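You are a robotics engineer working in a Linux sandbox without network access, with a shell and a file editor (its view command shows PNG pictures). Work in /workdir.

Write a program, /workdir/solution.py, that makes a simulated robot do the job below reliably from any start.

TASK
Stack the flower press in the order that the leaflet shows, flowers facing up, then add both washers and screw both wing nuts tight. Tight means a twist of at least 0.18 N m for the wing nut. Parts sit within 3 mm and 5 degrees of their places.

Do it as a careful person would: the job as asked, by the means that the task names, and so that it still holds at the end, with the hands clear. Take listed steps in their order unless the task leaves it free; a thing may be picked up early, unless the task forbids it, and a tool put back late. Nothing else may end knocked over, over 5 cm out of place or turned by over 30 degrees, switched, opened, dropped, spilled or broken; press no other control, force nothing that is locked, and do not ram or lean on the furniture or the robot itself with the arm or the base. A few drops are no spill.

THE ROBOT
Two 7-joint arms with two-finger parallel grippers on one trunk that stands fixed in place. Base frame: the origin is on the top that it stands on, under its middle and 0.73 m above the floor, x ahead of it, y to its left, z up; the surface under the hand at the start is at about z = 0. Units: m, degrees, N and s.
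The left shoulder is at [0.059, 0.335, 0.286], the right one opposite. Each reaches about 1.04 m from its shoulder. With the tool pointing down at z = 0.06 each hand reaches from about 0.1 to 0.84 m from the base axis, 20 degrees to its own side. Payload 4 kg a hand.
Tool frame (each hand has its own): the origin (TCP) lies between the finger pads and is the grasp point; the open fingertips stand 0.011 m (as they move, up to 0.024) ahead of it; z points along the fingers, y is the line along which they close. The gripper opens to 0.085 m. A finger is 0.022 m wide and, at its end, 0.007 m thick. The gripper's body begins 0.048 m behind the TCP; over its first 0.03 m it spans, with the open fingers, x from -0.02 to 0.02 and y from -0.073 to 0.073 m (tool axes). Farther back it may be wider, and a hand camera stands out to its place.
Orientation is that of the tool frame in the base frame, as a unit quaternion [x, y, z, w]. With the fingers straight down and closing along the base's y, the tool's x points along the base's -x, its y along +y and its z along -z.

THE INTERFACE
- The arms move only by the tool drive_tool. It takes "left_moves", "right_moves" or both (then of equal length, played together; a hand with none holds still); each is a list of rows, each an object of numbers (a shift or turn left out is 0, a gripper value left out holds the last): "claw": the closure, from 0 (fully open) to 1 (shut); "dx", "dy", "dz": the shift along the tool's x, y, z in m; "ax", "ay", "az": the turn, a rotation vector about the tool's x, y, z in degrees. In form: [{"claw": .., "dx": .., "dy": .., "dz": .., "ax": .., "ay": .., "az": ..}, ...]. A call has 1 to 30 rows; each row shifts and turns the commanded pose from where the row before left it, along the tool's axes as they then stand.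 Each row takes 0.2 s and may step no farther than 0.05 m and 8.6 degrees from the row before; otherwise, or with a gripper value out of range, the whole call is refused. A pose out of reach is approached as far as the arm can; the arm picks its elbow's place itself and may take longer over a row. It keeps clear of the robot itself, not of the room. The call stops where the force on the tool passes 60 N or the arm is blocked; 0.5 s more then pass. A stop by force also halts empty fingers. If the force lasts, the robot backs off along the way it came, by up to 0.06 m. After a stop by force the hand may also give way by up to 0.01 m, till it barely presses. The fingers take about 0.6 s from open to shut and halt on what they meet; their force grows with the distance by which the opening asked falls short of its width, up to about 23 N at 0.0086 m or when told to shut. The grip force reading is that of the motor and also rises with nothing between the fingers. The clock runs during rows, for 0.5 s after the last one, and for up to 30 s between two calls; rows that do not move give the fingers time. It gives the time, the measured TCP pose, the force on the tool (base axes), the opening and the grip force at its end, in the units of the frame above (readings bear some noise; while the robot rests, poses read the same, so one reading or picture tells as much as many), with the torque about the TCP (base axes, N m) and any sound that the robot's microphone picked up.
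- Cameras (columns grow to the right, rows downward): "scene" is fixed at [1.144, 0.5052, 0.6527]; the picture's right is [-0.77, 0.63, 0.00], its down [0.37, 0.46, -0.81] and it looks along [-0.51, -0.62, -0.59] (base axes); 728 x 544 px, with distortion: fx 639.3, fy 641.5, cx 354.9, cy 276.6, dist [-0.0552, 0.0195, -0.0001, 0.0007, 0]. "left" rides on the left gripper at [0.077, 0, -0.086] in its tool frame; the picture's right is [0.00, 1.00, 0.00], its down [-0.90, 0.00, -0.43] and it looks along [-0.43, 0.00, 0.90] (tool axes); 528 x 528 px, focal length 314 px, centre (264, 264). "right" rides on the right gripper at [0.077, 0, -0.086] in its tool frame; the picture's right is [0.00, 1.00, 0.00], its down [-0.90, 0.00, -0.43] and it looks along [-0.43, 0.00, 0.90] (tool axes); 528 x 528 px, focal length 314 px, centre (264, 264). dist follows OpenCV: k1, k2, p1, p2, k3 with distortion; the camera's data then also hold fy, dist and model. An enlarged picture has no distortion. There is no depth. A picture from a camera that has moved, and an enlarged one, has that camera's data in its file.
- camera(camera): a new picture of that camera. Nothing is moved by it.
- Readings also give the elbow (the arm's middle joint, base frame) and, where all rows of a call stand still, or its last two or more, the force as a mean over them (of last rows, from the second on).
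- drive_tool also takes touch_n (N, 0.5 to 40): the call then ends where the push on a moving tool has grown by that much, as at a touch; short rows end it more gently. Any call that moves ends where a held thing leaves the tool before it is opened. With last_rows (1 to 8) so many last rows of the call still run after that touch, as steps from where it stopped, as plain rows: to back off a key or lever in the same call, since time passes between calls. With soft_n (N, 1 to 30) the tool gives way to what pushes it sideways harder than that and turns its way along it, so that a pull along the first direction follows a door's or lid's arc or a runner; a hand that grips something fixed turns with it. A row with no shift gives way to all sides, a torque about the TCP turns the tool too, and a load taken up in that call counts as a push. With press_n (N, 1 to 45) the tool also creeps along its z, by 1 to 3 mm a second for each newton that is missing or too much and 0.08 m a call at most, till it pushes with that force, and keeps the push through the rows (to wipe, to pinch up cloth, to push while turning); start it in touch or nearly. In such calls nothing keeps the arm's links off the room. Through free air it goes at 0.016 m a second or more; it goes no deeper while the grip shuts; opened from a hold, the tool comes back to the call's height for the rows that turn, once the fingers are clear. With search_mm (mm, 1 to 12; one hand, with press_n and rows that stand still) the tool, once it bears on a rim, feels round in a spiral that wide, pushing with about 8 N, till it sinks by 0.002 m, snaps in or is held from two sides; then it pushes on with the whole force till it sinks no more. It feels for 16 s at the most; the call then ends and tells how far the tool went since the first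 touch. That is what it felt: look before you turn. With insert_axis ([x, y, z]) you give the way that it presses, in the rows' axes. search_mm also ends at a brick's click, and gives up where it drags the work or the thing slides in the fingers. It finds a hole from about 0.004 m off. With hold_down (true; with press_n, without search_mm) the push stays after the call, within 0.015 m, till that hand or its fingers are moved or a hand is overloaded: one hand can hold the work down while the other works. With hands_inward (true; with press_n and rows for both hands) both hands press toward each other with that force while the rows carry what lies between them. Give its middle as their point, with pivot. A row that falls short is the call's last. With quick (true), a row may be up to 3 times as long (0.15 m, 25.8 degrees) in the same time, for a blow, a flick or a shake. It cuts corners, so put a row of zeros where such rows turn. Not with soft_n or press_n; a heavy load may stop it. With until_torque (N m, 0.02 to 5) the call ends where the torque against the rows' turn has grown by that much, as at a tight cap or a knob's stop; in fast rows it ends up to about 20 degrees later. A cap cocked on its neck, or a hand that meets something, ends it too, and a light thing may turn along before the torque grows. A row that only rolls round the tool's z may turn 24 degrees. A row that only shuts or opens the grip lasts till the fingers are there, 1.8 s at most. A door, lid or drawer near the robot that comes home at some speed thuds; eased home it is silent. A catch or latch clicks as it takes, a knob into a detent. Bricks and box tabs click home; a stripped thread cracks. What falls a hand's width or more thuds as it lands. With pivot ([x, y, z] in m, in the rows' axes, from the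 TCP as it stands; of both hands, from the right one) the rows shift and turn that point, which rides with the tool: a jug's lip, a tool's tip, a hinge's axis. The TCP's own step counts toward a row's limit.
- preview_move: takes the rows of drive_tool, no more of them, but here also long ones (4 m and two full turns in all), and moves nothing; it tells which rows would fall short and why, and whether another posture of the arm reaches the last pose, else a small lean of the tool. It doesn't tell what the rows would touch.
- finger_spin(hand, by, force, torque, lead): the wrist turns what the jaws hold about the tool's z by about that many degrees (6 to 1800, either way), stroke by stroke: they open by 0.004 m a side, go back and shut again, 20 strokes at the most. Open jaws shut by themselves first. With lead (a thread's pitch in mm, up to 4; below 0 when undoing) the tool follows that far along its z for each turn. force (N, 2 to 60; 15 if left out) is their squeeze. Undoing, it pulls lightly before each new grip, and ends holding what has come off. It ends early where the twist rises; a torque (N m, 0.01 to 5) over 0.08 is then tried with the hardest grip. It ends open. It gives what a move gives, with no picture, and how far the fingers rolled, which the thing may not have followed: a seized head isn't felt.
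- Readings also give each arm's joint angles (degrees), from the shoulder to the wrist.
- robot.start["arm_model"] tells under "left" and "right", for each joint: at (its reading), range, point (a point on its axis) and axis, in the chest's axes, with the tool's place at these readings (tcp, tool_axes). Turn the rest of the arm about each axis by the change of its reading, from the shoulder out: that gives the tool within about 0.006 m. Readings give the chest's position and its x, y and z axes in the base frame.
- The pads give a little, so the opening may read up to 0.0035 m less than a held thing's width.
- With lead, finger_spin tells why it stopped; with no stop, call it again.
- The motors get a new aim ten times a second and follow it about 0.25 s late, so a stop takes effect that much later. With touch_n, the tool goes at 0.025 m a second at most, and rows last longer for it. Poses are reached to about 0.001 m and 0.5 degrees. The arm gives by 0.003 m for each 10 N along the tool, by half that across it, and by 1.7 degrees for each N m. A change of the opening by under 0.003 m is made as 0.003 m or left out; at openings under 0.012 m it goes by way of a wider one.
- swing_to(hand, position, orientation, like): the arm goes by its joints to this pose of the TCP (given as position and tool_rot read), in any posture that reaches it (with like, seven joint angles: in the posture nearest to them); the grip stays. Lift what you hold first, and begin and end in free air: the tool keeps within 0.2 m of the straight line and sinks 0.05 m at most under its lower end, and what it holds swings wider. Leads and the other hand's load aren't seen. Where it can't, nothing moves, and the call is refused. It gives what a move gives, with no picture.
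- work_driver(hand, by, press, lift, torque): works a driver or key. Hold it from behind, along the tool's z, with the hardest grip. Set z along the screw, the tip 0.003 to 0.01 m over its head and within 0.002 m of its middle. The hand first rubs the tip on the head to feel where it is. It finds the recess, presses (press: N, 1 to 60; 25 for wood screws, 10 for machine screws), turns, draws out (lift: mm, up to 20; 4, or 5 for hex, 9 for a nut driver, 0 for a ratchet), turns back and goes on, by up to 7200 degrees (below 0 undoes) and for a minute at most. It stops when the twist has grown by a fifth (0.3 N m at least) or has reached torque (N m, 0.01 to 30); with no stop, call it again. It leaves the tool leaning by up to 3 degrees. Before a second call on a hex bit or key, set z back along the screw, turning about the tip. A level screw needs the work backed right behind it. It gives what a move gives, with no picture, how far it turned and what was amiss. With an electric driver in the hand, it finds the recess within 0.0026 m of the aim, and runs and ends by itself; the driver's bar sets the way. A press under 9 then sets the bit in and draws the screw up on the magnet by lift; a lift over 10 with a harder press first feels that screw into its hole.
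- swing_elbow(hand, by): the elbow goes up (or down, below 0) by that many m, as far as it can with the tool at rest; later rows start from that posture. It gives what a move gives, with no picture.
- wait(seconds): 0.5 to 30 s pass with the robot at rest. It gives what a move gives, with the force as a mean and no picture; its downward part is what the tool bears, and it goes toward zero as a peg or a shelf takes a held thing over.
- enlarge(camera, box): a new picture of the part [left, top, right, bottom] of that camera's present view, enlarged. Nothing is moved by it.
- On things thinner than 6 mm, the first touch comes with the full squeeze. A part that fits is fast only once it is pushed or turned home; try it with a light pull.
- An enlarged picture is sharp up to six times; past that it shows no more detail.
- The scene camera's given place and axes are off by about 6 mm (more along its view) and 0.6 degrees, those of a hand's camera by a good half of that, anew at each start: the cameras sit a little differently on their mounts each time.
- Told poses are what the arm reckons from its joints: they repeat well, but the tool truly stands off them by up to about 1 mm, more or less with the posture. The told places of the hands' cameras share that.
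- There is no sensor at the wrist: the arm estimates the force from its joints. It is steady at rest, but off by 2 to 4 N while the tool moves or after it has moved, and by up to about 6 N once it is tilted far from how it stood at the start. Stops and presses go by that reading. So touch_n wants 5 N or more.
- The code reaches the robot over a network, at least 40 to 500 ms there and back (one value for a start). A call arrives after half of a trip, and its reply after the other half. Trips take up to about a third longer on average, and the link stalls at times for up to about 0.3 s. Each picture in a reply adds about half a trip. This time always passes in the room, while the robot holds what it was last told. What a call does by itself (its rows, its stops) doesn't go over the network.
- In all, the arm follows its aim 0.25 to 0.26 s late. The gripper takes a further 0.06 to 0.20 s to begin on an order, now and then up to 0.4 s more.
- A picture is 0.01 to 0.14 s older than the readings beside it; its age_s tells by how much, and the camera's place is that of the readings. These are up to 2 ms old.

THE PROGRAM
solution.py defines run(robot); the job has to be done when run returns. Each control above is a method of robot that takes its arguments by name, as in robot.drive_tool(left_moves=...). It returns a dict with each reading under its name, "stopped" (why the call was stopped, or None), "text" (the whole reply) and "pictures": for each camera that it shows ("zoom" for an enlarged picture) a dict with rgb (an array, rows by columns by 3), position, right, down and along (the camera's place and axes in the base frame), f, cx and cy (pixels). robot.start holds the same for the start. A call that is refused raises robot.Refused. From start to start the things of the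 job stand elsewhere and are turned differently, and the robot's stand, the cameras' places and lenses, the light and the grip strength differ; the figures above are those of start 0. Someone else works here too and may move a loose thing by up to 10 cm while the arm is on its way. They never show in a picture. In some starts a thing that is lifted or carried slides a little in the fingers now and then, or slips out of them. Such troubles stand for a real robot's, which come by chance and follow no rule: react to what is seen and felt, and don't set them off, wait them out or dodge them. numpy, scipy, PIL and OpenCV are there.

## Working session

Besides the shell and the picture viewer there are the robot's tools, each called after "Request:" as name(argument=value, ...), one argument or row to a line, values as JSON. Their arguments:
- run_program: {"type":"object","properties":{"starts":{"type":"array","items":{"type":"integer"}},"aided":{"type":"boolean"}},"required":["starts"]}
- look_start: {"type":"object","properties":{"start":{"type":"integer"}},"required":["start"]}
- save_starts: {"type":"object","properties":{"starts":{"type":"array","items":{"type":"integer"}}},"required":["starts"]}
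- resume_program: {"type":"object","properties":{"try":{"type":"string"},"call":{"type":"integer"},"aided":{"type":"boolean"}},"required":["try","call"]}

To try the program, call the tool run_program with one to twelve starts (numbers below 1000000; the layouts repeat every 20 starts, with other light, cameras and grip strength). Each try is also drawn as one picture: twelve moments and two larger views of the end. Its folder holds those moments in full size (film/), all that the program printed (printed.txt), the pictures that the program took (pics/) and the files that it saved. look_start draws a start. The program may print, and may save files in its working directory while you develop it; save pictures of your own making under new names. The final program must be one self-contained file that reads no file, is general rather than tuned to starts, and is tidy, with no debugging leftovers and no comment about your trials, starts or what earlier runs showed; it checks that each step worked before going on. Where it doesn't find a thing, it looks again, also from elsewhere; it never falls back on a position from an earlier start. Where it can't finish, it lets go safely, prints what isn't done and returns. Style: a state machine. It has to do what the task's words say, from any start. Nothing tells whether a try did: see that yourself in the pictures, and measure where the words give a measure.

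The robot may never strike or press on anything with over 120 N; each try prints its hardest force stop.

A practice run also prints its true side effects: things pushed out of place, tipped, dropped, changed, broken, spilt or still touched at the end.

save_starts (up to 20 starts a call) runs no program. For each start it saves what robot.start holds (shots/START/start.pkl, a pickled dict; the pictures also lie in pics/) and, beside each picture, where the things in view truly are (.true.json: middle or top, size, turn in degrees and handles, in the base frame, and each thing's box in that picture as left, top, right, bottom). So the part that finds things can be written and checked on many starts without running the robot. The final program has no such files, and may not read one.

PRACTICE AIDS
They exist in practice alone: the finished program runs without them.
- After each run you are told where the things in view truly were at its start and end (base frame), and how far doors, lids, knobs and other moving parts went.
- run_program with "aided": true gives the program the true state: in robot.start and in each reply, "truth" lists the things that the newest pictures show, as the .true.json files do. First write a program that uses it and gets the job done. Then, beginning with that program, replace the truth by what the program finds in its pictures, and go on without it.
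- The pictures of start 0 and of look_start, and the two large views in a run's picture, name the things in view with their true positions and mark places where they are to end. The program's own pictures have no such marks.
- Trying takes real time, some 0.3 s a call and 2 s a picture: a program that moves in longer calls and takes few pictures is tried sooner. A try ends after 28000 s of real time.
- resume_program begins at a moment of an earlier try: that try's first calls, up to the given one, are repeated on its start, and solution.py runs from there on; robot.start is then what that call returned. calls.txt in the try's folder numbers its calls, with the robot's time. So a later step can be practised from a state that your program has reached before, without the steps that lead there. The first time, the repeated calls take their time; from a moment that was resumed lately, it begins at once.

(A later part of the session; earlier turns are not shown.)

```bash
cd /workdir && cat dev/p1_geometry.py dev/p2_vision.py
```

```text
"""Assemble a flower press with a two-armed robot.

The leaflet gives the order of the sheets. Each sheet, the lid and the washers are
threaded onto the two bolts of the base; each wing nut is stood up, set on its bolt
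and turned until it is tight. The file holds, in this order: geometry, vision, the
arms, and the state machine that does the job.
"""
import copy
import itertools
from collections import Counter
from dataclasses import dataclass

import cv2
import numpy as np
from scipy.optimize import least_squares
from scipy.spatial.transform import Rotation

# Sizes of the kit (m).
PLATE_SIZE = (0.160, 0.055)
HOLE_X = 0.066
HOLE_RADIUS = 0.0038
FLOWERS = ("fern", "poppy", "marigold", "lavender")
KIT = (*FLOWERS, *5 * ["spacer"], "lid")
THICKNESS = {"base": 0.014, "lid": 0.012, "spacer": 0.004, **dict.fromkeys(FLOWERS, 0.0025)}
BOARD_SIZE = (0.76, 0.33)
BOARD_Z = 0.008
RAIL_Z = 0.015
BOLT_TOP_Z = 0.074
BOLT_RADIUS = 0.003
BOLT_FLAT_RADIUS = 0.002
BOLT_CHAMFER = 0.0012
WASHER_RADIUS = 0.009
WASHER_BORE = 0.0033
WASHER_THICKNESS = 0.0016
HUB_RADIUS = 0.0067
HUB_HEIGHT = 0.009
WING_RADIUS = 0.017
WING_TIP = 0.012
NUT_HEIGHT = 0.0186
THREAD_PITCH = 0.001
WING_OUTLINE = 0.001 * np.array([(6.7, 1.5), (9.2, 2.2), (16.5, 10.5), (16.9, 12.0), (16.2, 16.0),
                                 (14.9, 17.9), (13.0, 18.6), (9.7, 18.0), (8.6, 16.8), (5.2, 9.0)])
LEAFLET_SIZE = (0.420, 0.3035)
LEAFLET_SLOPE = np.radians(60.0)
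LEAFLET_CELL = (0.0803, 0.088)
LEAFLET_TOP_ROW = 0.0765

UP = np.array([0.0, 0.0, 1.0])


class Setback(Exception):
    """A step did not work out; the state machine decides how to go on."""


# ---------------------------------------------------------------- geometry

def unit(v):
    return v / np.maximum(np.linalg.norm(v, axis=-1, keepdims=True), 1e-12)


def wrap(angle, period=360.0):
    return (angle + period / 2) % period - period / 2


def heading(angle):
    """Level unit vector at an angle (degrees) from the base's x."""
    a = np.radians(angle)
    return np.stack([np.cos(a), np.sin(a), np.zeros_like(a)], axis=-1)


def bearing(v):
    return float(np.degrees(np.arctan2(v[1], v[0])))


def at_height(point, z):
    return np.array([point[0], point[1], z])


def gap(a, b):
    """Level distance between two points."""
    return float(np.hypot(a[0] - b[0], a[1] - b[1]))


def rigid(rotation, origin):
    frame = np.eye(4)
    frame[:3, :3], frame[:3, 3] = rotation, origin
    return frame


def level_frame(origin, yaw):
    return rigid(Rotation.from_euler("z", yaw, degrees=True).as_matrix(), origin)


def translated(frame, shift):
    return rigid(frame[:3, :3], frame[:3, 3] + shift)


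def nudge(step):
    """Frame for a small shift (m) and rotation vector (radians)."""
    return rigid(cv2.Rodrigues(np.array(step[3:6], float))[0], step[:3])


def apply(frame, points):
    return np.asarray(points) @ frame[:3, :3].T + frame[:3, 3]


def invert(frame):
    return rigid(frame[:3, :3].T, -frame[:3, :3].T @ frame[:3, 3])


def tilt_of(frame):
    return float(np.degrees(np.arccos(np.clip(frame[2, 2], -1, 1))))


def box_corners(xs, ys, zs):
    return np.array(list(itertools.product(xs, ys, zs)))


def ring(radius, count, z=0.0):
    """Points on a circle about the z axis, and their outward normals."""
    normals = heading(np.arange(count) * 360.0 / count)
    return normals * radius + z * UP, normals


def fingertip_reach(opening):
    """How far the fingertips stand ahead of the TCP; they swing forward as they close."""
    return float(np.interp(opening, [0.0, 0.017, 0.034, 0.055, 0.07, 0.085],
                           [0.0240, 0.0238, 0.0227, 0.0196, 0.0160, 0.0110]))


# ---------------------------------------------------------------- vision

class View:
    """A picture with the camera that took it. `mount` corrects the camera's told place."""

    def __init__(self, picture, mount=None):
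        axes = np.column_stack([picture["right"], picture["down"], picture["along"]])
        self.told = rigid(Rotation.from_matrix(axes).as_matrix(), picture["position"])
        self.mount = np.eye(4) if mount is None else mount
        self.focal = np.array([picture["f"], picture.get("fy", picture["f"])], float)
        self.centre = np.array([picture["cx"], picture["cy"]], float)
        self.dist = picture.get("dist")
        self.rgb = cv2.GaussianBlur(np.asarray(picture["rgb"], np.float32), (0, 0), 0.7)
        self.size = np.array(self.rgb.shape[1::-1])
        self.clear = np.ones(self.rgb.shape[:2], np.float32)
        self.tool = None

    @property
    def frame(self):
        return self.told @ self.mount

    def project(self, points):
        local = apply(invert(self.frame), points)
        flat = local[..., :2] / np.maximum(local[..., 2:], 1e-3)
        if self.dist is not None:
            r2 = np.minimum((flat ** 2).sum(-1, keepdims=True), 1.0)
            flat = flat * (1 + self.dist[0] * r2 + self.dist[1] * r2 ** 2)
        return flat * self.focal + self.centre

    def pixels_per_metre(self, point):
        return self.focal[0] / max(apply(invert(self.frame), point)[2], 0.02)

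    def at_level(self, point, z):
        """The place at another height that lies on the same line of sight as a point."""
        eye = self.frame[:3, 3]
        return eye + (point - eye) * (eye[2] - z) / (eye[2] - point[2])

    def settle(self, frame, z, tolerance):
        """One picture tells little of distance: a fitted frame that is near an expected height is put at it."""
        return rigid(frame[:3, :3], self.at_level(frame[:3, 3], z)) if abs(frame[2, 3] - z) < tolerance else frame

    def without(self, *bodies):
        """The same picture, but searches leave out what lies behind the convex bodies with these corners."""
        view = copy.copy(self)
        view.clear = self.clear.copy()
        for corners in bodies:
            outline = np.clip(self.project(corners), -2e4, 2e4).astype(np.int32)
            cv2.fillConvexPoly(view.clear, cv2.convexHull(outline), 0.0)
        return view

    def sample(self, pixels):
        """Colours at a 2-D array of pixel places, and whether each place is in clear view."""
        places = np.clip(pixels - 0.5, -1e4, 1e4).astype(np.float32)
        colours = cv2.remap(self.rgb, places, None, cv2.INTER_LINEAR, borderMode=cv2.BORDER_REPLICATE)
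        return colours, cv2.remap(self.clear, places, None, cv2.INTER_LINEAR) > 0.99

    def sees(self, points):
        return self.sample(self.project(np.atleast_2d(points))[None])[1][0]


class Patch:
    """A picture redrawn to scale on a rectangle in the xy plane of a frame."""

    def __init__(self, view, frame, size, pitch):
        self.frame, self.pitch = frame, pitch
        counts = [int(round(s / pitch / 2)) for s in size]
        self.x, self.y = np.meshgrid(*[np.arange(-n, n + 1) * pitch for n in counts])
        self.points = apply(frame, np.stack([self.x, self.y, 0 * self.x], -1))
        self.rgb, self.seen = view.sample(view.project(self.points))

    def colour(self, where=True):
        chosen = self.seen & where
        return np.median(self.rgb[chosen], axis=0) if chosen.any() else np.zeros(3)


def log_colour(rgb):
    return np.log(rgb + 12.0)


def shifted(image, dx, dy):
    """The image as seen from a place dx, dy pixels farther on."""
    return cv2.warpAffine(image, np.float32([[1, 0, -dx], [0, 1, -dy]]), image.shape[1::-1])


def best_peaks(score, floor, spacing, most):
    """Rows and columns of the highest separate peaks of a score map."""
    score = score.copy()
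    for _ in range(most):
        row, column = np.unravel_index(np.argmax(score), score.shape)
        if score[row, column] < floor:
            return
        yield row, column
        cv2.circle(score, (int(column), int(row)), int(spacing), -1e9, -1)


def find_rectangle(patch, feature, size, contrast):
    """The rectangle of this size inside which the feature stands out most: (score, centre, yaw)."""
    rows, columns = patch.seen.shape
    side = int(np.hypot(rows, columns)) + 2
    length, width = size[0] / patch.pitch, size[1] / patch.pitch
    layers = np.dstack([feature(patch.rgb), patch.seen]).astype(np.float32)
    best = np.full((rows, columns), -1.0, np.float32)
    best_angle = np.zeros((rows, columns))
    for angle in np.arange(0.0, 180.0, 2.0):
        turn = cv2.getRotationMatrix2D(((columns - 1) / 2, (rows - 1) / 2), angle, 1.0)
        turn[:, 2] += (side - columns) / 2, (side - rows) / 2
        turned = cv2.warpAffine(layers, turn, (side, side))
        sides = []
        for dx, dy, span, offset in ((0, 1, (int(length), 1), width / 2), (1, 0, (1, int(width)), length / 2)):
            ahead, behind = shifted(turned, 2 * dx, 2 * dy), shifted(turned, -2 * dx, -2 * dy)
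            rise = (ahead[..., 0] - behind[..., 0]) * (ahead[..., 1] * behind[..., 1] > 0.99)
            rise = cv2.blur(np.clip(rise / contrast, -1, 1), span)
            sides += [shifted(rise, -offset * dx, -offset * dy), -shifted(rise, offset * dx, offset * dy)]
        score = 0.3 * (sides[0] + sides[1]) + 0.2 * (sides[2] + sides[3])
        score = cv2.warpAffine(score, turn, (columns, rows), flags=cv2.INTER_LINEAR | cv2.WARP_INVERSE_MAP)
        best_angle[score > best] = angle
        best = np.maximum(best, score)
    peak = np.unravel_index(best.argmax(), best.shape)
    return float(best[peak]), patch.points[peak], bearing(patch.frame[:3, 0]) + best_angle[peak]


def edge_directions(patch):
    """Cosine and sine of twice each edge's direction, highest on the crest of clear edges."""
    light = log_colour(patch.rgb)
    gx, gy = (cv2.Sobel(light, cv2.CV_32F, *order, scale=0.125) for order in ((1, 0), (0, 1)))
    xx, xy, yy = (gx * gx).sum(-1), (gx * gy).sum(-1), (gy * gy).sum(-1)
    seen = cv2.erode(patch.seen.astype(np.float32), np.ones((3, 3)))
    weight = seen / (0.6 * (xx + yy) + cv2.GaussianBlur(xx + yy, (0, 0), 3.5) + 0.008 ** 2)
    return (xx - yy) * weight, 2 * xy * weight


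def cast_flat(points, eye):
    """Where points appear in the xy plane when seen from the eye."""
    return (eye + (points - eye) * (eye[2] / (eye[2] - points[..., 2:])))[..., :2]


def outline_scores(view, outline, frame, size, pitch, yaws=(0.0,)):
    """Slide an outline over a region of the frame's xy plane; scores are about 1 where edges bear it out.

    Gives the region's patch and, for each place in it, the best score and the yaw that gave it.
    """
    eye = apply(invert(frame), view.frame[:3, 3])
    half = int(np.linalg.norm(cast_flat(outline[0], eye), axis=1).max() / pitch) + 2
    patch = Patch(view, frame, np.add(size, 2 * half * pitch), pitch)
    fields = edge_directions(patch)
    best, best_yaw = np.zeros((2, *patch.seen.shape), np.float32)
    for yaw in yaws:
        flat, ahead = (cast_flat(apply(level_frame(0 * UP, yaw), points), eye) / pitch
                       for points in (outline[0], outline[0] + 1e-4 * outline[2]))
        tx, ty = unit(ahead - flat).T
        score = 0.0
        for field, weights in zip(fields, (ty * ty - tx * tx, -2 * tx * ty)):
            kernel = np.zeros((2 * half + 1, 2 * half + 1), np.float32)
            for corner in itertools.product((0, 1), repeat=2):
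                cells = np.floor(flat).astype(int) + corner
                np.add.at(kernel, tuple((cells + half).T[::-1]), weights * np.prod(1 - np.abs(flat - cells), axis=1))
            score = score + cv2.filter2D(field, -1, kernel / len(flat))
        best_yaw[score > best] = yaw + bearing(frame[:3, 0])
        best = np.maximum(best, score)
    return patch, best * (np.abs(patch.x) <= size[0] / 2) * (np.abs(patch.y) <= size[1] / 2), best_yaw


def seek(view, outline, guess, radius, pitch):
    """The place, level with a guess and near it, where an outline fits best, and its score."""
    patch, score, _ = outline_scores(view, outline, level_frame(guess, 0.0), (2 * radius, 2 * radius), pitch)
    peak = np.unravel_index(score.argmax(), score.shape)
    near = np.hypot(patch.x - patch.x[peak], patch.y - patch.y[peak]) < 4 * pitch
    crest = np.maximum(score - 0.7 * score[peak], 1e-9) * near
    return (patch.points * crest[..., None]).sum((0, 1)) / crest.sum(), float(score[peak])


def match_edges(view, points, normals, reach, feature=None):
    """Look along each outline normal for the edge.

    With a feature, the edge is its steepest outward fall; without, the innermost strong
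    change of colour. Gives the edge pixels, the normals in the picture and which were found.
    """
    pixels = view.project(points)
    tangents = unit(view.project(points + 1e-4 * normals[1]) - pixels)
    across = tangents[:, ::-1] * [1, -1]
    outward = view.project(points + 1e-4 * normals[0]) - pixels
    across *= np.where((across * outward).sum(-1, keepdims=True) < 0, -1, 1)
    scale = view.pixels_per_metre(points.mean(0))
    span = int(max(reach * scale, 2.0) * 2) + 2
    steps = np.arange(-span, span + 1) / 2
    line = pixels[:, None] + steps[None, :, None] * across[:, None]
    looks = [view.sample(line + side * tangents[:, None]) for side in (-1.5, 0.0, 1.5)]
    colours = np.mean([look[0] for look in looks], axis=0)
    if feature is None:
        strength = np.linalg.norm(colours[:, 2:] - colours[:, :-2], axis=-1) / (colours.mean((1, 2))[:, None] + 20)
    else:
        values = feature(colours)
        strength = values[:, :-2] - values[:, 2:]
    inner = strength[:, 1:-1]
    crest = (inner >= strength[:, :-2]) & (inner > strength[:, 2:]) & (inner > 0.035)
    crest &= inner >= (0.45 if feature is None else 0.999) * (inner * crest).max(1, keepdims=True)
    index = crest.argmax(1) + 1
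    before, here, after = (strength[np.arange(len(points)), index + k] for k in (-1, 0, 1))
    offset = steps[index + 1] + 0.25 * (after - before) / np.maximum(2 * here - before - after, 1e-6)
    seen = looks[1][1].all(1)
    return pixels + offset[:, None] * across, across, crest.any(1) & seen, seen


def fit_outline(views, outline, frame, spread, reaches, feature=None):
    """Move a frame until the outline that rides on it lies on the edges in the pictures.

    `outline` is (points, outward normals, tangents) in the frame; `spread` says how far the
    frame may be off along and about its own axes. Gives the frame and its support: the share
    of the outline in sight that edges bear out, or 0 if too little of it is in sight.
    """
    points, directions = outline[0], np.array(outline[1:])
    spread, step = np.asarray(spread, float), np.zeros(6)

    def misses(scaled, matches):
        placed = apply(frame @ nudge(scaled * spread), points)
        return [((view.project(placed) - edge) * across).sum(-1)
                for view, (edge, across, _, _) in zip(views, matches)]

    for reach in reaches:
        now = frame @ nudge(step * spread)
        matches = [match_edges(view, apply(now, points), directions @ now[:3, :3].T, reach, feature)
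                   for view in views]
        slack = [max(0.5, reach * view.pixels_per_metre(now[:3, 3]) / 5) for view in views]

        def residuals(scaled):
            parts = [(miss / s)[match[2]] for miss, s, match in zip(misses(scaled, matches), slack, matches)]
            errors = np.concatenate(parts)
            return np.concatenate([np.sign(errors) * np.sqrt(np.log1p(errors ** 2)), scaled])

        step = least_squares(residuals, step, max_nfev=15).x
    borne = [match[2] & (np.abs(miss) < 2.5 * s) for miss, s, match in zip(misses(step, matches), slack, matches)]
    seen = np.any([match[3] for match in matches], axis=0)
    frame = frame @ nudge(step * spread)
    show(views, points, frame, np.where(seen, np.any(borne, axis=0), np.nan))
    return frame, float(np.any(borne, axis=0)[seen].mean()) if seen.mean() > 0.35 else 0.0


def rectangle_outline(size, hole_places=()):
    """Edge of a rectangle about the origin, and the rims of the holes in it."""
    x, y = size[0] / 2, size[1] / 2
    pairs = [((t * x, s * y, 0), (0, s, 0)) for s in (1, -1) for t in np.linspace(-0.96, 0.96, 36)]
    pairs += [((s * x, t * y, 0), (s, 0, 0)) for s in (1, -1) for t in np.linspace(-0.9, 0.9, 16)]
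    pairs += [(p + (place, 0, 0), -n) for place in hole_places for p, n in zip(*ring(HOLE_RADIUS, 20))]
    points, normals = np.array(pairs, float).transpose(1, 0, 2)
    return points, normals, np.cross(UP, normals)


def ring_outline(radius, bore=None):
    """Outline of a flat disc, or of a ring if it has a bore."""
    points, normals = ring(radius, 60)
    if bore:
        rim, outward = ring(bore, 30)
        points, normals = np.vstack([points, rim]), np.vstack([normals, -outward])
    return points, normals, np.cross(UP, normals)
```

```bash
cd /workdir && cat dev/p3_parts.py
```

```text
# ---------------------------------------------------------------- the board and the leaflet

def blueness(rgb):
    return log_colour(rgb) @ np.float32([0.0, -1.0, 1.0])


def whiteness(rgb):
    return log_colour(rgb).min(-1)


def find_board(view):
    """Frame of the blue board, x along it and y toward the robot."""
    patch = Patch(view, level_frame((0.5, 0.0, BOARD_Z), 0.0), (1.1, 1.4), 0.005)
    score, middle, yaw = find_rectangle(patch, blueness, BOARD_SIZE, 0.12)
    if score < 0.4:
        raise Setback("the board is not in sight")
    return level_frame(middle, yaw if heading(yaw + 90) @ middle < 0 else yaw + 180)


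def board_margin(board, points):
    """How far inside the board's edge points lie, as seen from above."""
    return (np.divide(BOARD_SIZE, 2) - np.abs(apply(invert(board), points)[..., :2])).min(-1)


def board_colour_in(view, board):
    """The board's colour in a picture; the colours of the parts are judged against it."""
    patch = Patch(view, board, np.subtract(BOARD_SIZE, 0.04), 0.004)
    if patch.seen.sum() < 50:
        raise Setback("the board is not in sight")
    tone = log_colour(patch.rgb) @ np.float32([0.87, -0.13, -0.73])
    return patch.colour(tone < np.percentile(tone[patch.seen], 35))


class Ground:
    """Where the board is bare, as far as a picture shows it."""

    PITCH = 0.0015

    def __init__(self, view, board):
        self.board = board
        patch = Patch(view, board, BOARD_SIZE, self.PITCH)
        red, _, blue = np.moveaxis(log_colour(patch.rgb) - log_colour(board_colour_in(view, board)), -1, 0)
        taken = np.uint8(patch.seen & (board_margin(board, patch.points) > 0.01) & (red - blue > 0.3))
        taken = cv2.morphologyEx(taken, cv2.MORPH_OPEN, np.ones((2, 2), np.uint8))
        self.distance = cv2.distanceTransform(1 - taken, cv2.DIST_L2, 5) * self.PITCH

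    def clearance(self, points):
        """Level distance from each point to the nearest thing on the board."""
        cells = apply(invert(self.board), points)[..., 1::-1] / self.PITCH + np.array(self.distance.shape) // 2
        cells = np.clip(cells.round().astype(int), 0, np.array(self.distance.shape) - 1)
        return self.distance[cells[..., 0], cells[..., 1]]


def leaflet_sheet(leaflet):
    """Frame in the middle of the printed sheet, from the frame at the middle of its foot."""
    return leaflet @ nudge([0, 0, 0, LEAFLET_SLOPE, 0, 0]) @ level_frame((0, LEAFLET_SIZE[1] / 2, 0), 0.0)


def fit_leaflet(view, leaflet, spread, reaches):
    sheet = leaflet_sheet(np.eye(4))
    points, normals, tangents = rectangle_outline(LEAFLET_SIZE)
    outline = apply(sheet, points), normals @ sheet[:3, :3].T, tangents @ sheet[:3, :3].T
    return fit_outline([view], outline, leaflet, spread, reaches, whiteness)


def find_leaflet(view, board):
    """Frame of the leaflet, which stands along the edge of the board that is nearer to the robot."""
    fits = []
    for distance in (0.01, 0.05):
        foot = board @ level_frame((0, BOARD_SIZE[1] / 2 + distance, -BOARD_Z), 0.0)
        patch = Patch(view, leaflet_sheet(foot), (0.9, 0.45), 0.004)
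        _, centre, _ = find_rectangle(patch, whiteness, LEAFLET_SIZE, 0.25)
        guess = translated(foot, view.at_level(centre, patch.frame[2, 3]) - patch.frame[:3, 3])
        fits.append(fit_leaflet(view, guess, (0.04, 0.04, 0.01, 0.01, 0.01, 0.08), (0.03, 0.02, 0.01, 0.005)))
    frame, support = max(fits, key=lambda fit: fit[1])
    if support < 0.6:
        raise Setback("the leaflet is not in sight")
    return frame


def flower_in(patch, paper, least):
    """The flower that a patch shows on paper of this colour, and its pixels; None if they are too few."""
    red, green, blue = np.moveaxis(log_colour(patch.rgb) - log_colour(paper), -1, 0)
    tints = {"fern": (green - red > 0.07) & (green - blue > 0.12),
             "poppy": (red - green > 0.45) & (np.abs(green - blue) < 0.5 * (red - green)),
             "marigold": (green - blue > 0.45) & (red > green) & (red - green < 0.45 * (green - blue)),
             "lavender": (blue - green > 0.18) & (red > green)}
    shares = {kind: (tint & patch.seen).mean() * (0.3 if kind == "fern" else 1.0) for kind, tint in tints.items()}
    kind = max(shares, key=shares.get)
    return (kind, tints[kind] & patch.seen) if shares[kind] >= least else (None, None)


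def leaflet_cell(step):
    """Middle of a step's picture on the sheet; the steps are counted from 0."""
    row, column = divmod(step, 5)
    return np.array([(column - 2) * LEAFLET_CELL[0], LEAFLET_TOP_ROW - row * LEAFLET_CELL[1], 0.0])


def leaflet_rules():
    """Outline of the lines between the leaflet's steps, where no drawing comes near them."""
    x, y = np.divide(LEAFLET_CELL, 2) - 0.0007
    pairs = [(leaflet_cell(step) + (t, -y, 0), (0, -1, 0)) for step in range(10) for t in np.linspace(-0.012, 0.004, 6)]
    pairs += [(leaflet_cell(step) + (x, t, 0), (1, 0, 0)) for step in range(10) if step % 5 < 4 for t in (0.017, 0.019, 0.021)]
    points, normals = np.array(pairs, float).transpose(1, 0, 2)
    return points, normals, np.cross(UP, normals)


def read_order(view, leaflet):
    """The parts that the leaflet's steps lay on the base, from the first to the last."""
    leaflet, _ = fit_leaflet(view, leaflet, (0.01, 0.01, 0.01, 0.01, 0.01, 0.03), (0.008, 0.004, 0.002))
    ruled, support = fit_outline([view], leaflet_rules(), leaflet_sheet(leaflet), (0.005, 0.005, 0.002, 0.01, 0.01, 0.01),
                                 (0.007, 0.004, 0.002), whiteness)
    sheet = ruled if support > 0.75 else leaflet_sheet(leaflet)
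    order, redness = [], []
    for step in range(1, len(KIT) + 1):
        cell = sheet @ level_frame(leaflet_cell(step), 0.0)
        paper = Patch(view, cell @ level_frame((-0.008, 0.027, 0.0), 0.0), (0.02, 0.012), 0.001).colour()
        part = Patch(view, cell @ level_frame((0.0, 0.0003 * step - 0.0012, 0.0), -12.0), (0.052, 0.011), 0.0005)
        red, green, blue = log_colour(part.colour(np.abs(part.x) > 0.02)) - log_colour(paper)
        on_paper = red - blue < 0.35
        order.append(flower_in(part, paper, 0.03)[0] if on_paper else "spacer")
        redness.append(0.0 if on_paper else red - green)
    order[int(np.argmax(redness))] = "lid"
    if Counter(order) != Counter(KIT):
        raise Setback("the leaflet cannot be read from here")
    return order


# ---------------------------------------------------------------- the plates

PLATE_EDGE = rectangle_outline(PLATE_SIZE)
PLATE_EDGE_AND_HOLES = rectangle_outline(PLATE_SIZE, (HOLE_X, -HOLE_X))
MATERIAL = {"base": "wood", "lid": "wood", "spacer": "card", **dict.fromkeys(FLOWERS, "paper")}


@dataclass(eq=False)
class Part:
    """A loose part as it was last seen.

    The frame of a plate or washer lies in its top face, a plate's with x toward the head of its
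    print. `under` is the kind of plate that lies on it.
    """
    kind: str
    frame: np.ndarray
    score: float = 1.0
    under: str = None
    view: View = None

    @property
    def centre(self):
        return nut_middle(self.frame) if self.kind == "nut" else self.frame[:3, 3]

    @property
    def yaw(self):
        return bearing(self.frame[:3, 0])

    def corners(self, margin=0.0):
        """Points whose hull holds the part with a margin."""
        if self.kind == "nut":
            points = np.vstack(nut_bodies())
        elif self.kind == "washer":
            points = np.vstack([ring(WASHER_RADIUS, 16, z)[0] for z in (0.0, -WASHER_THICKNESS)])
        else:
            points = box_corners(*np.outer(PLATE_SIZE, (0.5, -0.5)), (0.0, -THICKNESS[self.kind]))
        return apply(self.frame, points + margin * np.sign(points - points.mean(0)))

    def overlap(self, other, margin=0.0):
        """What share of a plate's area two plates have in common as seen from above, and its middle."""
        x, y = np.add(PLATE_SIZE, margin) / 2
        corners = [apply(p.frame, [(x, y, 0), (-x, y, 0), (-x, -y, 0), (x, -y, 0)])[:, :2] for p in (self, other)]
        area, common = cv2.intersectConvexConvex(*[np.float32(c * 1000) for c in corners])
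        if area <= 0:
            return 0.0, None
        return area / 1e6 / np.prod(PLATE_SIZE), at_height(common.reshape(-1, 2).mean(0) / 1000, self.centre[2])

    def is_same(self, other):
        """Whether two sightings of plates have too much in common to be of two plates."""
        return self.overlap(other)[0] > (0.45 if MATERIAL[self.kind] == MATERIAL[other.kind] else 0.8)


def material_of(colours, board_colour):
    """The material that each colour stands for, whether in shade or with a sheen; "" for none."""
    red, green, blue = np.moveaxis(log_colour(colours) - log_colour(board_colour), -1, 0)
    tests = {"": (red - blue < 0.1) | (red < -0.4), "wood": red - green - 0.6 * (green - blue) > 0.165,
             "card": green - blue > 0.27, "paper": red > 0.1}
    return np.select(list(tests.values()), list(tests), "")


def name_plate(view, frame, board_colour):
    """Tell from its colours which part lies in a frame (None if none), and by how much to turn the frame to its head."""
    whole, middle = (Patch(view, frame, (length, 0.048), 0.001) for length in (0.152, 0.112))
    margin = whole.seen & ((np.abs(whole.y) > 0.019) | (np.abs(whole.x) > 0.056))
    ground = whole.colour(margin)
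    material = material_of(ground, board_colour)
    if material == "" or middle.seen.mean() < 0.7 or (material_of(whole.rgb[margin], board_colour) == material).mean() < 0.6:
        return None, 0.0
    if material == "paper":
        kind, printed = flower_in(middle, ground, 0.02)
    else:
        red = log_colour(middle.rgb)[..., 0]
        printed = middle.seen & (np.abs(middle.y) < 0.016) & (red < np.minimum(red[3:7].mean(0), red[-7:-3].mean(0)) - 0.17)
        kind = "lid" if printed.mean() > 0.08 else "spacer" if material == "card" else "base"
    if kind in (None, "spacer", "base"):
        return kind, 0.0
    along, aside = middle.x[printed], np.abs(middle.y[printed])
    lead = -np.cov(along, aside)[0, 1] if kind in ("fern", "lid") else np.median(along)
    return kind, 0.0 if lead > 0 else 180.0


def find_plates(view, frame, size, board_colour):
    """The plates that lie about in a frame's xy plane within a region of it, the clearest first."""
    patch, score, yaws = outline_scores(view, PLATE_EDGE, frame, size, 0.002, np.arange(0.0, 180.0, 2.0))
    plates = []
    for peak in best_peaks(score, 0.55, 0.02 / patch.pitch, 40):
        kind, turn = name_plate(view, level_frame(patch.points[peak], yaws[peak]), board_colour)
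        if kind is None:
            continue
        plate = Part(kind, level_frame(patch.points[peak], yaws[peak] + turn), float(score[peak]))
        if not any(plate.is_same(other) for other in plates):
            plates.append(plate)
    return plates


def fit_plate(view, frame, spread, close_ups=()):
    frame, _ = fit_outline([view], PLATE_EDGE, frame, spread, (0.007, 0.004, 0.002))
    return fit_outline([view, *close_ups], PLATE_EDGE_AND_HOLES, frame, spread, (0.002, 0.001))


def find_held_plate(view, frame, spread):
    """The frame of a plate that may have slid in the fingers."""
    slides = [(0, 0, 0), (0.01, 0, 0), (-0.01, 0, 0), (0, 0, -0.005), (0.02, 0, 0), (-0.02, 0, 0)]
    guesses = [frame @ nudge([*slide, 0, 0, 0]) for slide in slides] + [frame @ nudge([0, 0, 0, 0, dip, 0]) for dip in (0.2, -0.2)]
    return max((fit_plate(view, guess, spread) for guess in guesses), key=lambda fit: fit[1])[0]


def measure_plates(view, spot, size, levels, board):
    """The plates that lie around a spot at about these heights, each in the place that its edges give."""
    board_colour, fits, plates = board_colour_in(view, board), [], []
    for z in levels:
        for plate in find_plates(view, level_frame(at_height(spot, z), 0.0), (size, size), board_colour):
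            frame, support = fit_plate(view, plate.frame, (0.01, 0.01, 0.015, 0.08, 0.1, 0.05))
            kind, turn = name_plate(view, frame, board_colour)
            if kind is not None and support > 0.62:
                fits.append(Part(kind, frame @ level_frame(0 * UP, turn), support + plate.score))
    for plate in sorted(fits, key=lambda fit: -fit.score):
        if not any(plate.is_same(other) for other in plates):
            plates.append(plate)
    for pair in itertools.combinations(plates, 2):
        common, middle = pair[0].overlap(pair[1], 0.002)
        if common > 0:
            there = material_of(Patch(view, level_frame(middle, 0.0), (0.012, 0.012), 0.001).colour(), board_colour)
            lower, upper = sorted(pair, key=lambda p: (common > 0.1 and MATERIAL[p.kind] == there, p.centre[2]))
            lower.under = upper.kind
    return plates


# ---------------------------------------------------------------- bolts and washers

def bolt_outline(toward_eye):
    """A bolt's flat top, the far side of its chamfer and the upper end of its shank."""
    level = unit(at_height(toward_eye, 0.0))
    rim, outward = ring(BOLT_RADIUS, 90, -BOLT_CHAMFER)
    far = outward @ level < 0
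    sideways = np.repeat([np.cross(UP, level), np.cross(level, UP)], 16, axis=0)
    flanks = BOLT_RADIUS * sideways - np.outer(BOLT_CHAMFER + np.tile(np.linspace(0, 0.005, 16), 2), UP)
    parts = [ring_outline(BOLT_FLAT_RADIUS), (rim[far], outward[far], np.cross(UP, outward[far])),
             (flanks, sideways, [UP] * len(flanks))]
    return tuple(np.vstack(part) for part in zip(*parts))


def find_bolt(view, guess, radius, scales=(1.0,)):
    """The middle of a bolt's top near a guess, or None. It may look larger or smaller by the scales."""
    guess = at_height(guess, BOLT_TOP_Z)
    points, *directions = bolt_outline(view.frame[:3, 3] - guess)
    place, score = max((seek(view, (scale * points, *directions), guess, radius, 0.00012) for scale in scales),
                       key=lambda found: found[1])
    return place if score > 0.48 else None


def bolt_top(press, end):
    return at_height(apply(press, (end * HOLE_X, 0, 0)), BOLT_TOP_Z)


def press_between(tops):
    """Frame of the press, on the board, from its two bolt tops."""
    return level_frame(at_height((tops[0] + tops[1]) / 2, BOARD_Z), bearing(tops[0] - tops[1]))


def fit_mount(sightings, press):
    """Where a hand's camera really sits, from sightings (view, end, pixel) of the bolt tops.

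    Gives the correction to its told place, the frame of the press and the worst miss left.
    """
    spread = np.array(3 * [0.0035] + 3 * [np.radians(0.35)])

    def press_at(numbers):
        return press @ level_frame((numbers[6] / 1000, numbers[7] / 1000, 0.0), numbers[8])

    def misses(numbers):
        errors = []
        for view, end, pixel in sightings:
            view.mount, top = nudge(numbers[:6] * spread), bolt_top(press_at(numbers), end)
            errors += list((view.project(top) - pixel) / view.pixels_per_metre(top))
        return np.array(errors)

    numbers = least_squares(lambda n: np.concatenate([misses(n) / 0.0003, n[:6]]), np.zeros(9)).x
    return nudge(numbers[:6] * spread), press_at(numbers), np.abs(misses(numbers)).max()


WASHER_OUTLINE = ring_outline(WASHER_RADIUS, WASHER_BORE)


def find_washers(view, frame, size, pitch=0.0007):
    """What looks like a washer in a region of a frame's xy plane."""
    patch, score, _ = outline_scores(view, WASHER_OUTLINE, frame, size, pitch)
    return [Part("washer", level_frame(patch.points[peak], 0.0), float(score[peak]))
            for peak in best_peaks(score, 0.5, 0.015 / pitch, 4)]


def fit_washer(view, frame, spread):
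    return fit_outline([view], WASHER_OUTLINE, frame, (*spread, 1e-4), (0.003, 0.0015, 0.0007))


# ---------------------------------------------------------------- wing nuts

def brassiness(rgb):
    red, green, blue = np.moveaxis(log_colour(rgb), -1, 0)
    return np.minimum(2 * green - red - blue, red - blue)


def gleam(rgb):
    """High on brass, also where it glares white."""
    return np.maximum(brassiness(rgb), (rgb[..., :2].min(-1) - 195) / 50)


def nut_bodies():
    """Corners of the hub and the two wings. The nut's z is its axis, from the hub's foot up; x runs along the wings."""
    hub = np.vstack([ring(HUB_RADIUS, 32, z)[0] for z in (0.0, HUB_HEIGHT)])
    return [hub] + [np.array([(side * x, y, z) for x, z in WING_OUTLINE for y in (-0.0014, 0.0014)]) for side in (1, -1)]


def nut_outline(frame, eye):
    """A wing nut's silhouette in its own frame, as seen from the eye."""
    eye = apply(invert(frame), eye)
    across = np.linalg.svd(eye[None])[2][1:].T

    def flat(points):
        return ((points - eye) @ across / ((points - eye) @ -unit(eye))[..., None] * 1000).astype(np.float32)

    bodies = nut_bodies()
    hulls = [body[cv2.convexHull(flat(body), returnPoints=False)[:, 0]] for body in bodies]
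    samples = []
    for hull in hulls:
        others = [flat(other) for other in hulls if other is not hull]
        for a, b in zip(hull, np.roll(hull, -1, axis=0)):
            normal = unit(np.cross(b - a, a - eye))
            normal *= np.sign(normal @ (a - hull.mean(0)))
            count = int(np.ceil(np.linalg.norm(np.cross(b - a, unit(eye))) / 0.0012))
            for point in a + np.outer((np.arange(count) + 0.5) / count, b - a):
                if all(cv2.pointPolygonTest(other, flat(point + 0.0003 * normal).tolist(), False) < 0 for other in others):
                    samples.append((point, normal, unit(b - a)))
    return tuple(np.array(samples).transpose(1, 0, 2))


def fit_nut(view, frame, spread, feature=brassiness):
    support = 0.0
    for reach in (0.003, 0.0015, 0.0008):
        frame, support = fit_outline([view], nut_outline(frame, view.frame[:3, 3]), frame, spread, [reach], feature)
    return frame, support


def nut_middle(nut):
    return apply(nut, HUB_HEIGHT * UP)


# A loose nut stands on its hub, lies on its side, or leans on its hub and wings.
NUT_STANDING = np.eye(4)
NUT_LYING = rigid([[0, 0, 1], [1, 0, 0], [0, 1, 0]], (-HUB_HEIGHT, 0, HUB_RADIUS))
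NUT_ON_WINGS = translated(nudge([0, 0, 0, 0, np.radians(29), 0]) @ NUT_LYING, 0.0013 * UP)
NUT_RESTS = (NUT_STANDING, NUT_LYING, NUT_ON_WINGS)


def brass_in(patch):
    return (np.clip((brassiness(patch.rgb) - 0.25) / 0.25, 0, 1) * patch.seen).astype(np.float32)


def match_nut(view, place, rest, pitch):
    """The best (overlap, frame) of a nut that rests in a given way near a place, by brass and its glare."""
    half = int(0.04 / pitch)
    patch = Patch(view, level_frame(place, 0.0), (0.12, 0.12), pitch)
    brass, eye, matches = brass_in(patch), view.frame[:3, 3] - place, []
    glare = np.float32((patch.rgb[..., :2].min(-1) > 225) | (patch.rgb.min(-1) > 195)) * patch.seen * (1 - brass)
    for yaw in range(0, 180 if rest is NUT_STANDING else 360, 8):
        nut = level_frame(0 * UP, yaw) @ rest
        shape = np.zeros((2 * half + 1, 2 * half + 1), np.float32)
        for body in nut_bodies():
            corners = (cast_flat(apply(nut, body), eye) / pitch + half) * 16
            cv2.fillConvexPoly(shape, cv2.convexHull(corners.astype(np.int32)), 1.0, shift=4)
        around = cv2.dilate(shape, np.ones((17, 17)))
        common, covered = (cv2.filter2D(brass, -1, kernel) for kernel in (shape, around))
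        shining = np.minimum(cv2.filter2D(glare, -1, shape), 2.5 * common)
        overlap = (common + shining) / (shape.sum() + covered - common) * (np.hypot(patch.x, patch.y) < 0.02)
        best = np.unravel_index(overlap.argmax(), overlap.shape)
        matches.append((float(overlap[best]), translated(nut, patch.points[best])))
    return max(matches, key=lambda match: match[0])


def find_nuts(view, frame, size, pitch=0.0008):
    """What looks like a wing nut on a region of a frame's xy plane."""
    patch = Patch(view, frame, size, pitch)
    blobs = best_peaks(cv2.GaussianBlur(brass_in(patch), (0, 0), 0.008 / pitch), 0.04, 0.03 / pitch, 6)
    nuts = []
    for peak in blobs:
        overlap, nut = max((match_nut(view, patch.points[peak], rest, pitch) for rest in NUT_RESTS), key=lambda match: match[0])
        if overlap > 0.3 and all(gap(nut_middle(nut), other.centre) > 0.012 for other in nuts):
            nuts.append(Part("nut", nut, overlap))
    return nuts


def measure_nut(view, place):
    """The frame of the loose nut that rests near a place, from a close picture, and its support."""
    fits = []
    for rest in NUT_RESTS:
        overlap, nut = match_nut(view, place, rest, 0.0006)
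        if rest is NUT_STANDING:
            guesses, spread = [nut], (0.003, 0.003, 0.001, 0.02, 0.02, 0.15)
        else:
            guesses = [nut @ level_frame(0 * UP, roll) for roll in (0, 18, -18)]
            spread = (0.003, 0.001, 0.003, 0.05, 0.15, 0.1)
        for guess in guesses:
            frame, support = fit_nut(view, guess, spread, gleam)
            frame = view.settle(frame, nut[2, 3], 0.004 if rest is NUT_STANDING else 0.0)
            fits.append((support + 0.5 * overlap, frame, support))
    return max(fits, key=lambda fit: fit[0])[1:]


def find_held_nut(view, in_hand):
    """The frame of a nut that may have slid or tipped between the fingers, and its support."""
    middle = translated(np.eye(4), HUB_HEIGHT / 2 * UP)
    slides = [(0, 0, 0), (0.003, 0, 0), (-0.003, 0, 0), (0, 0, -0.003)]
    guesses = [nudge([*slide, 0, 0, 0]) for slide in slides] + [middle @ nudge([0, 0, 0, 0, dip, 0]) @ invert(middle) for dip in (0.25, -0.25)]
    fits = [fit_nut(view, view.tool @ in_hand @ guess, (0.002, 0.001, 0.002, 0.02, 0.1, 0.1)) for guess in guesses]
    return max(fits, key=lambda fit: fit[1])


def find_nut_on_bolt(view, top, seat):
    """The frame of the nut that sits on a bolt, or None. The bolt's top, seen in its bore, tells how high it sits."""
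    fits = []
    for z in np.linspace(seat, BOLT_TOP_Z - 0.002, 3):
        overlap, nut = match_nut(view, at_height(top, z), NUT_STANDING, 0.0006)
        for place in (nut[:3, 3], at_height(top, z)) if overlap > 0.3 else ():
            frame, support = fit_nut(view, rigid(nut[:3, :3], place), (0.0015, 0.0015, 0.003, 0.01, 0.01, 0.15))
            fits.append((support - 10 * gap(frame[:3, 3], top), frame))
    merit, frame = max(fits, key=lambda fit: fit[0], default=(0.0, None))
    if merit < 0.5 or frame[2, 3] < seat - 0.004:
        return None
    flat, score = seek(view, ring_outline(BOLT_FLAT_RADIUS), at_height(frame[:3, 3], BOLT_TOP_Z), 0.002, 0.0001)
    sight = nut_middle(frame) - view.frame[:3, 3]
    if score > 0.55 and gap(sight, 0 * UP) > 0.02:
        frame = translated(frame, sight * ((flat - nut_middle(frame))[:2] @ sight[:2]) / (sight[:2] @ sight[:2]))
    return frame
```

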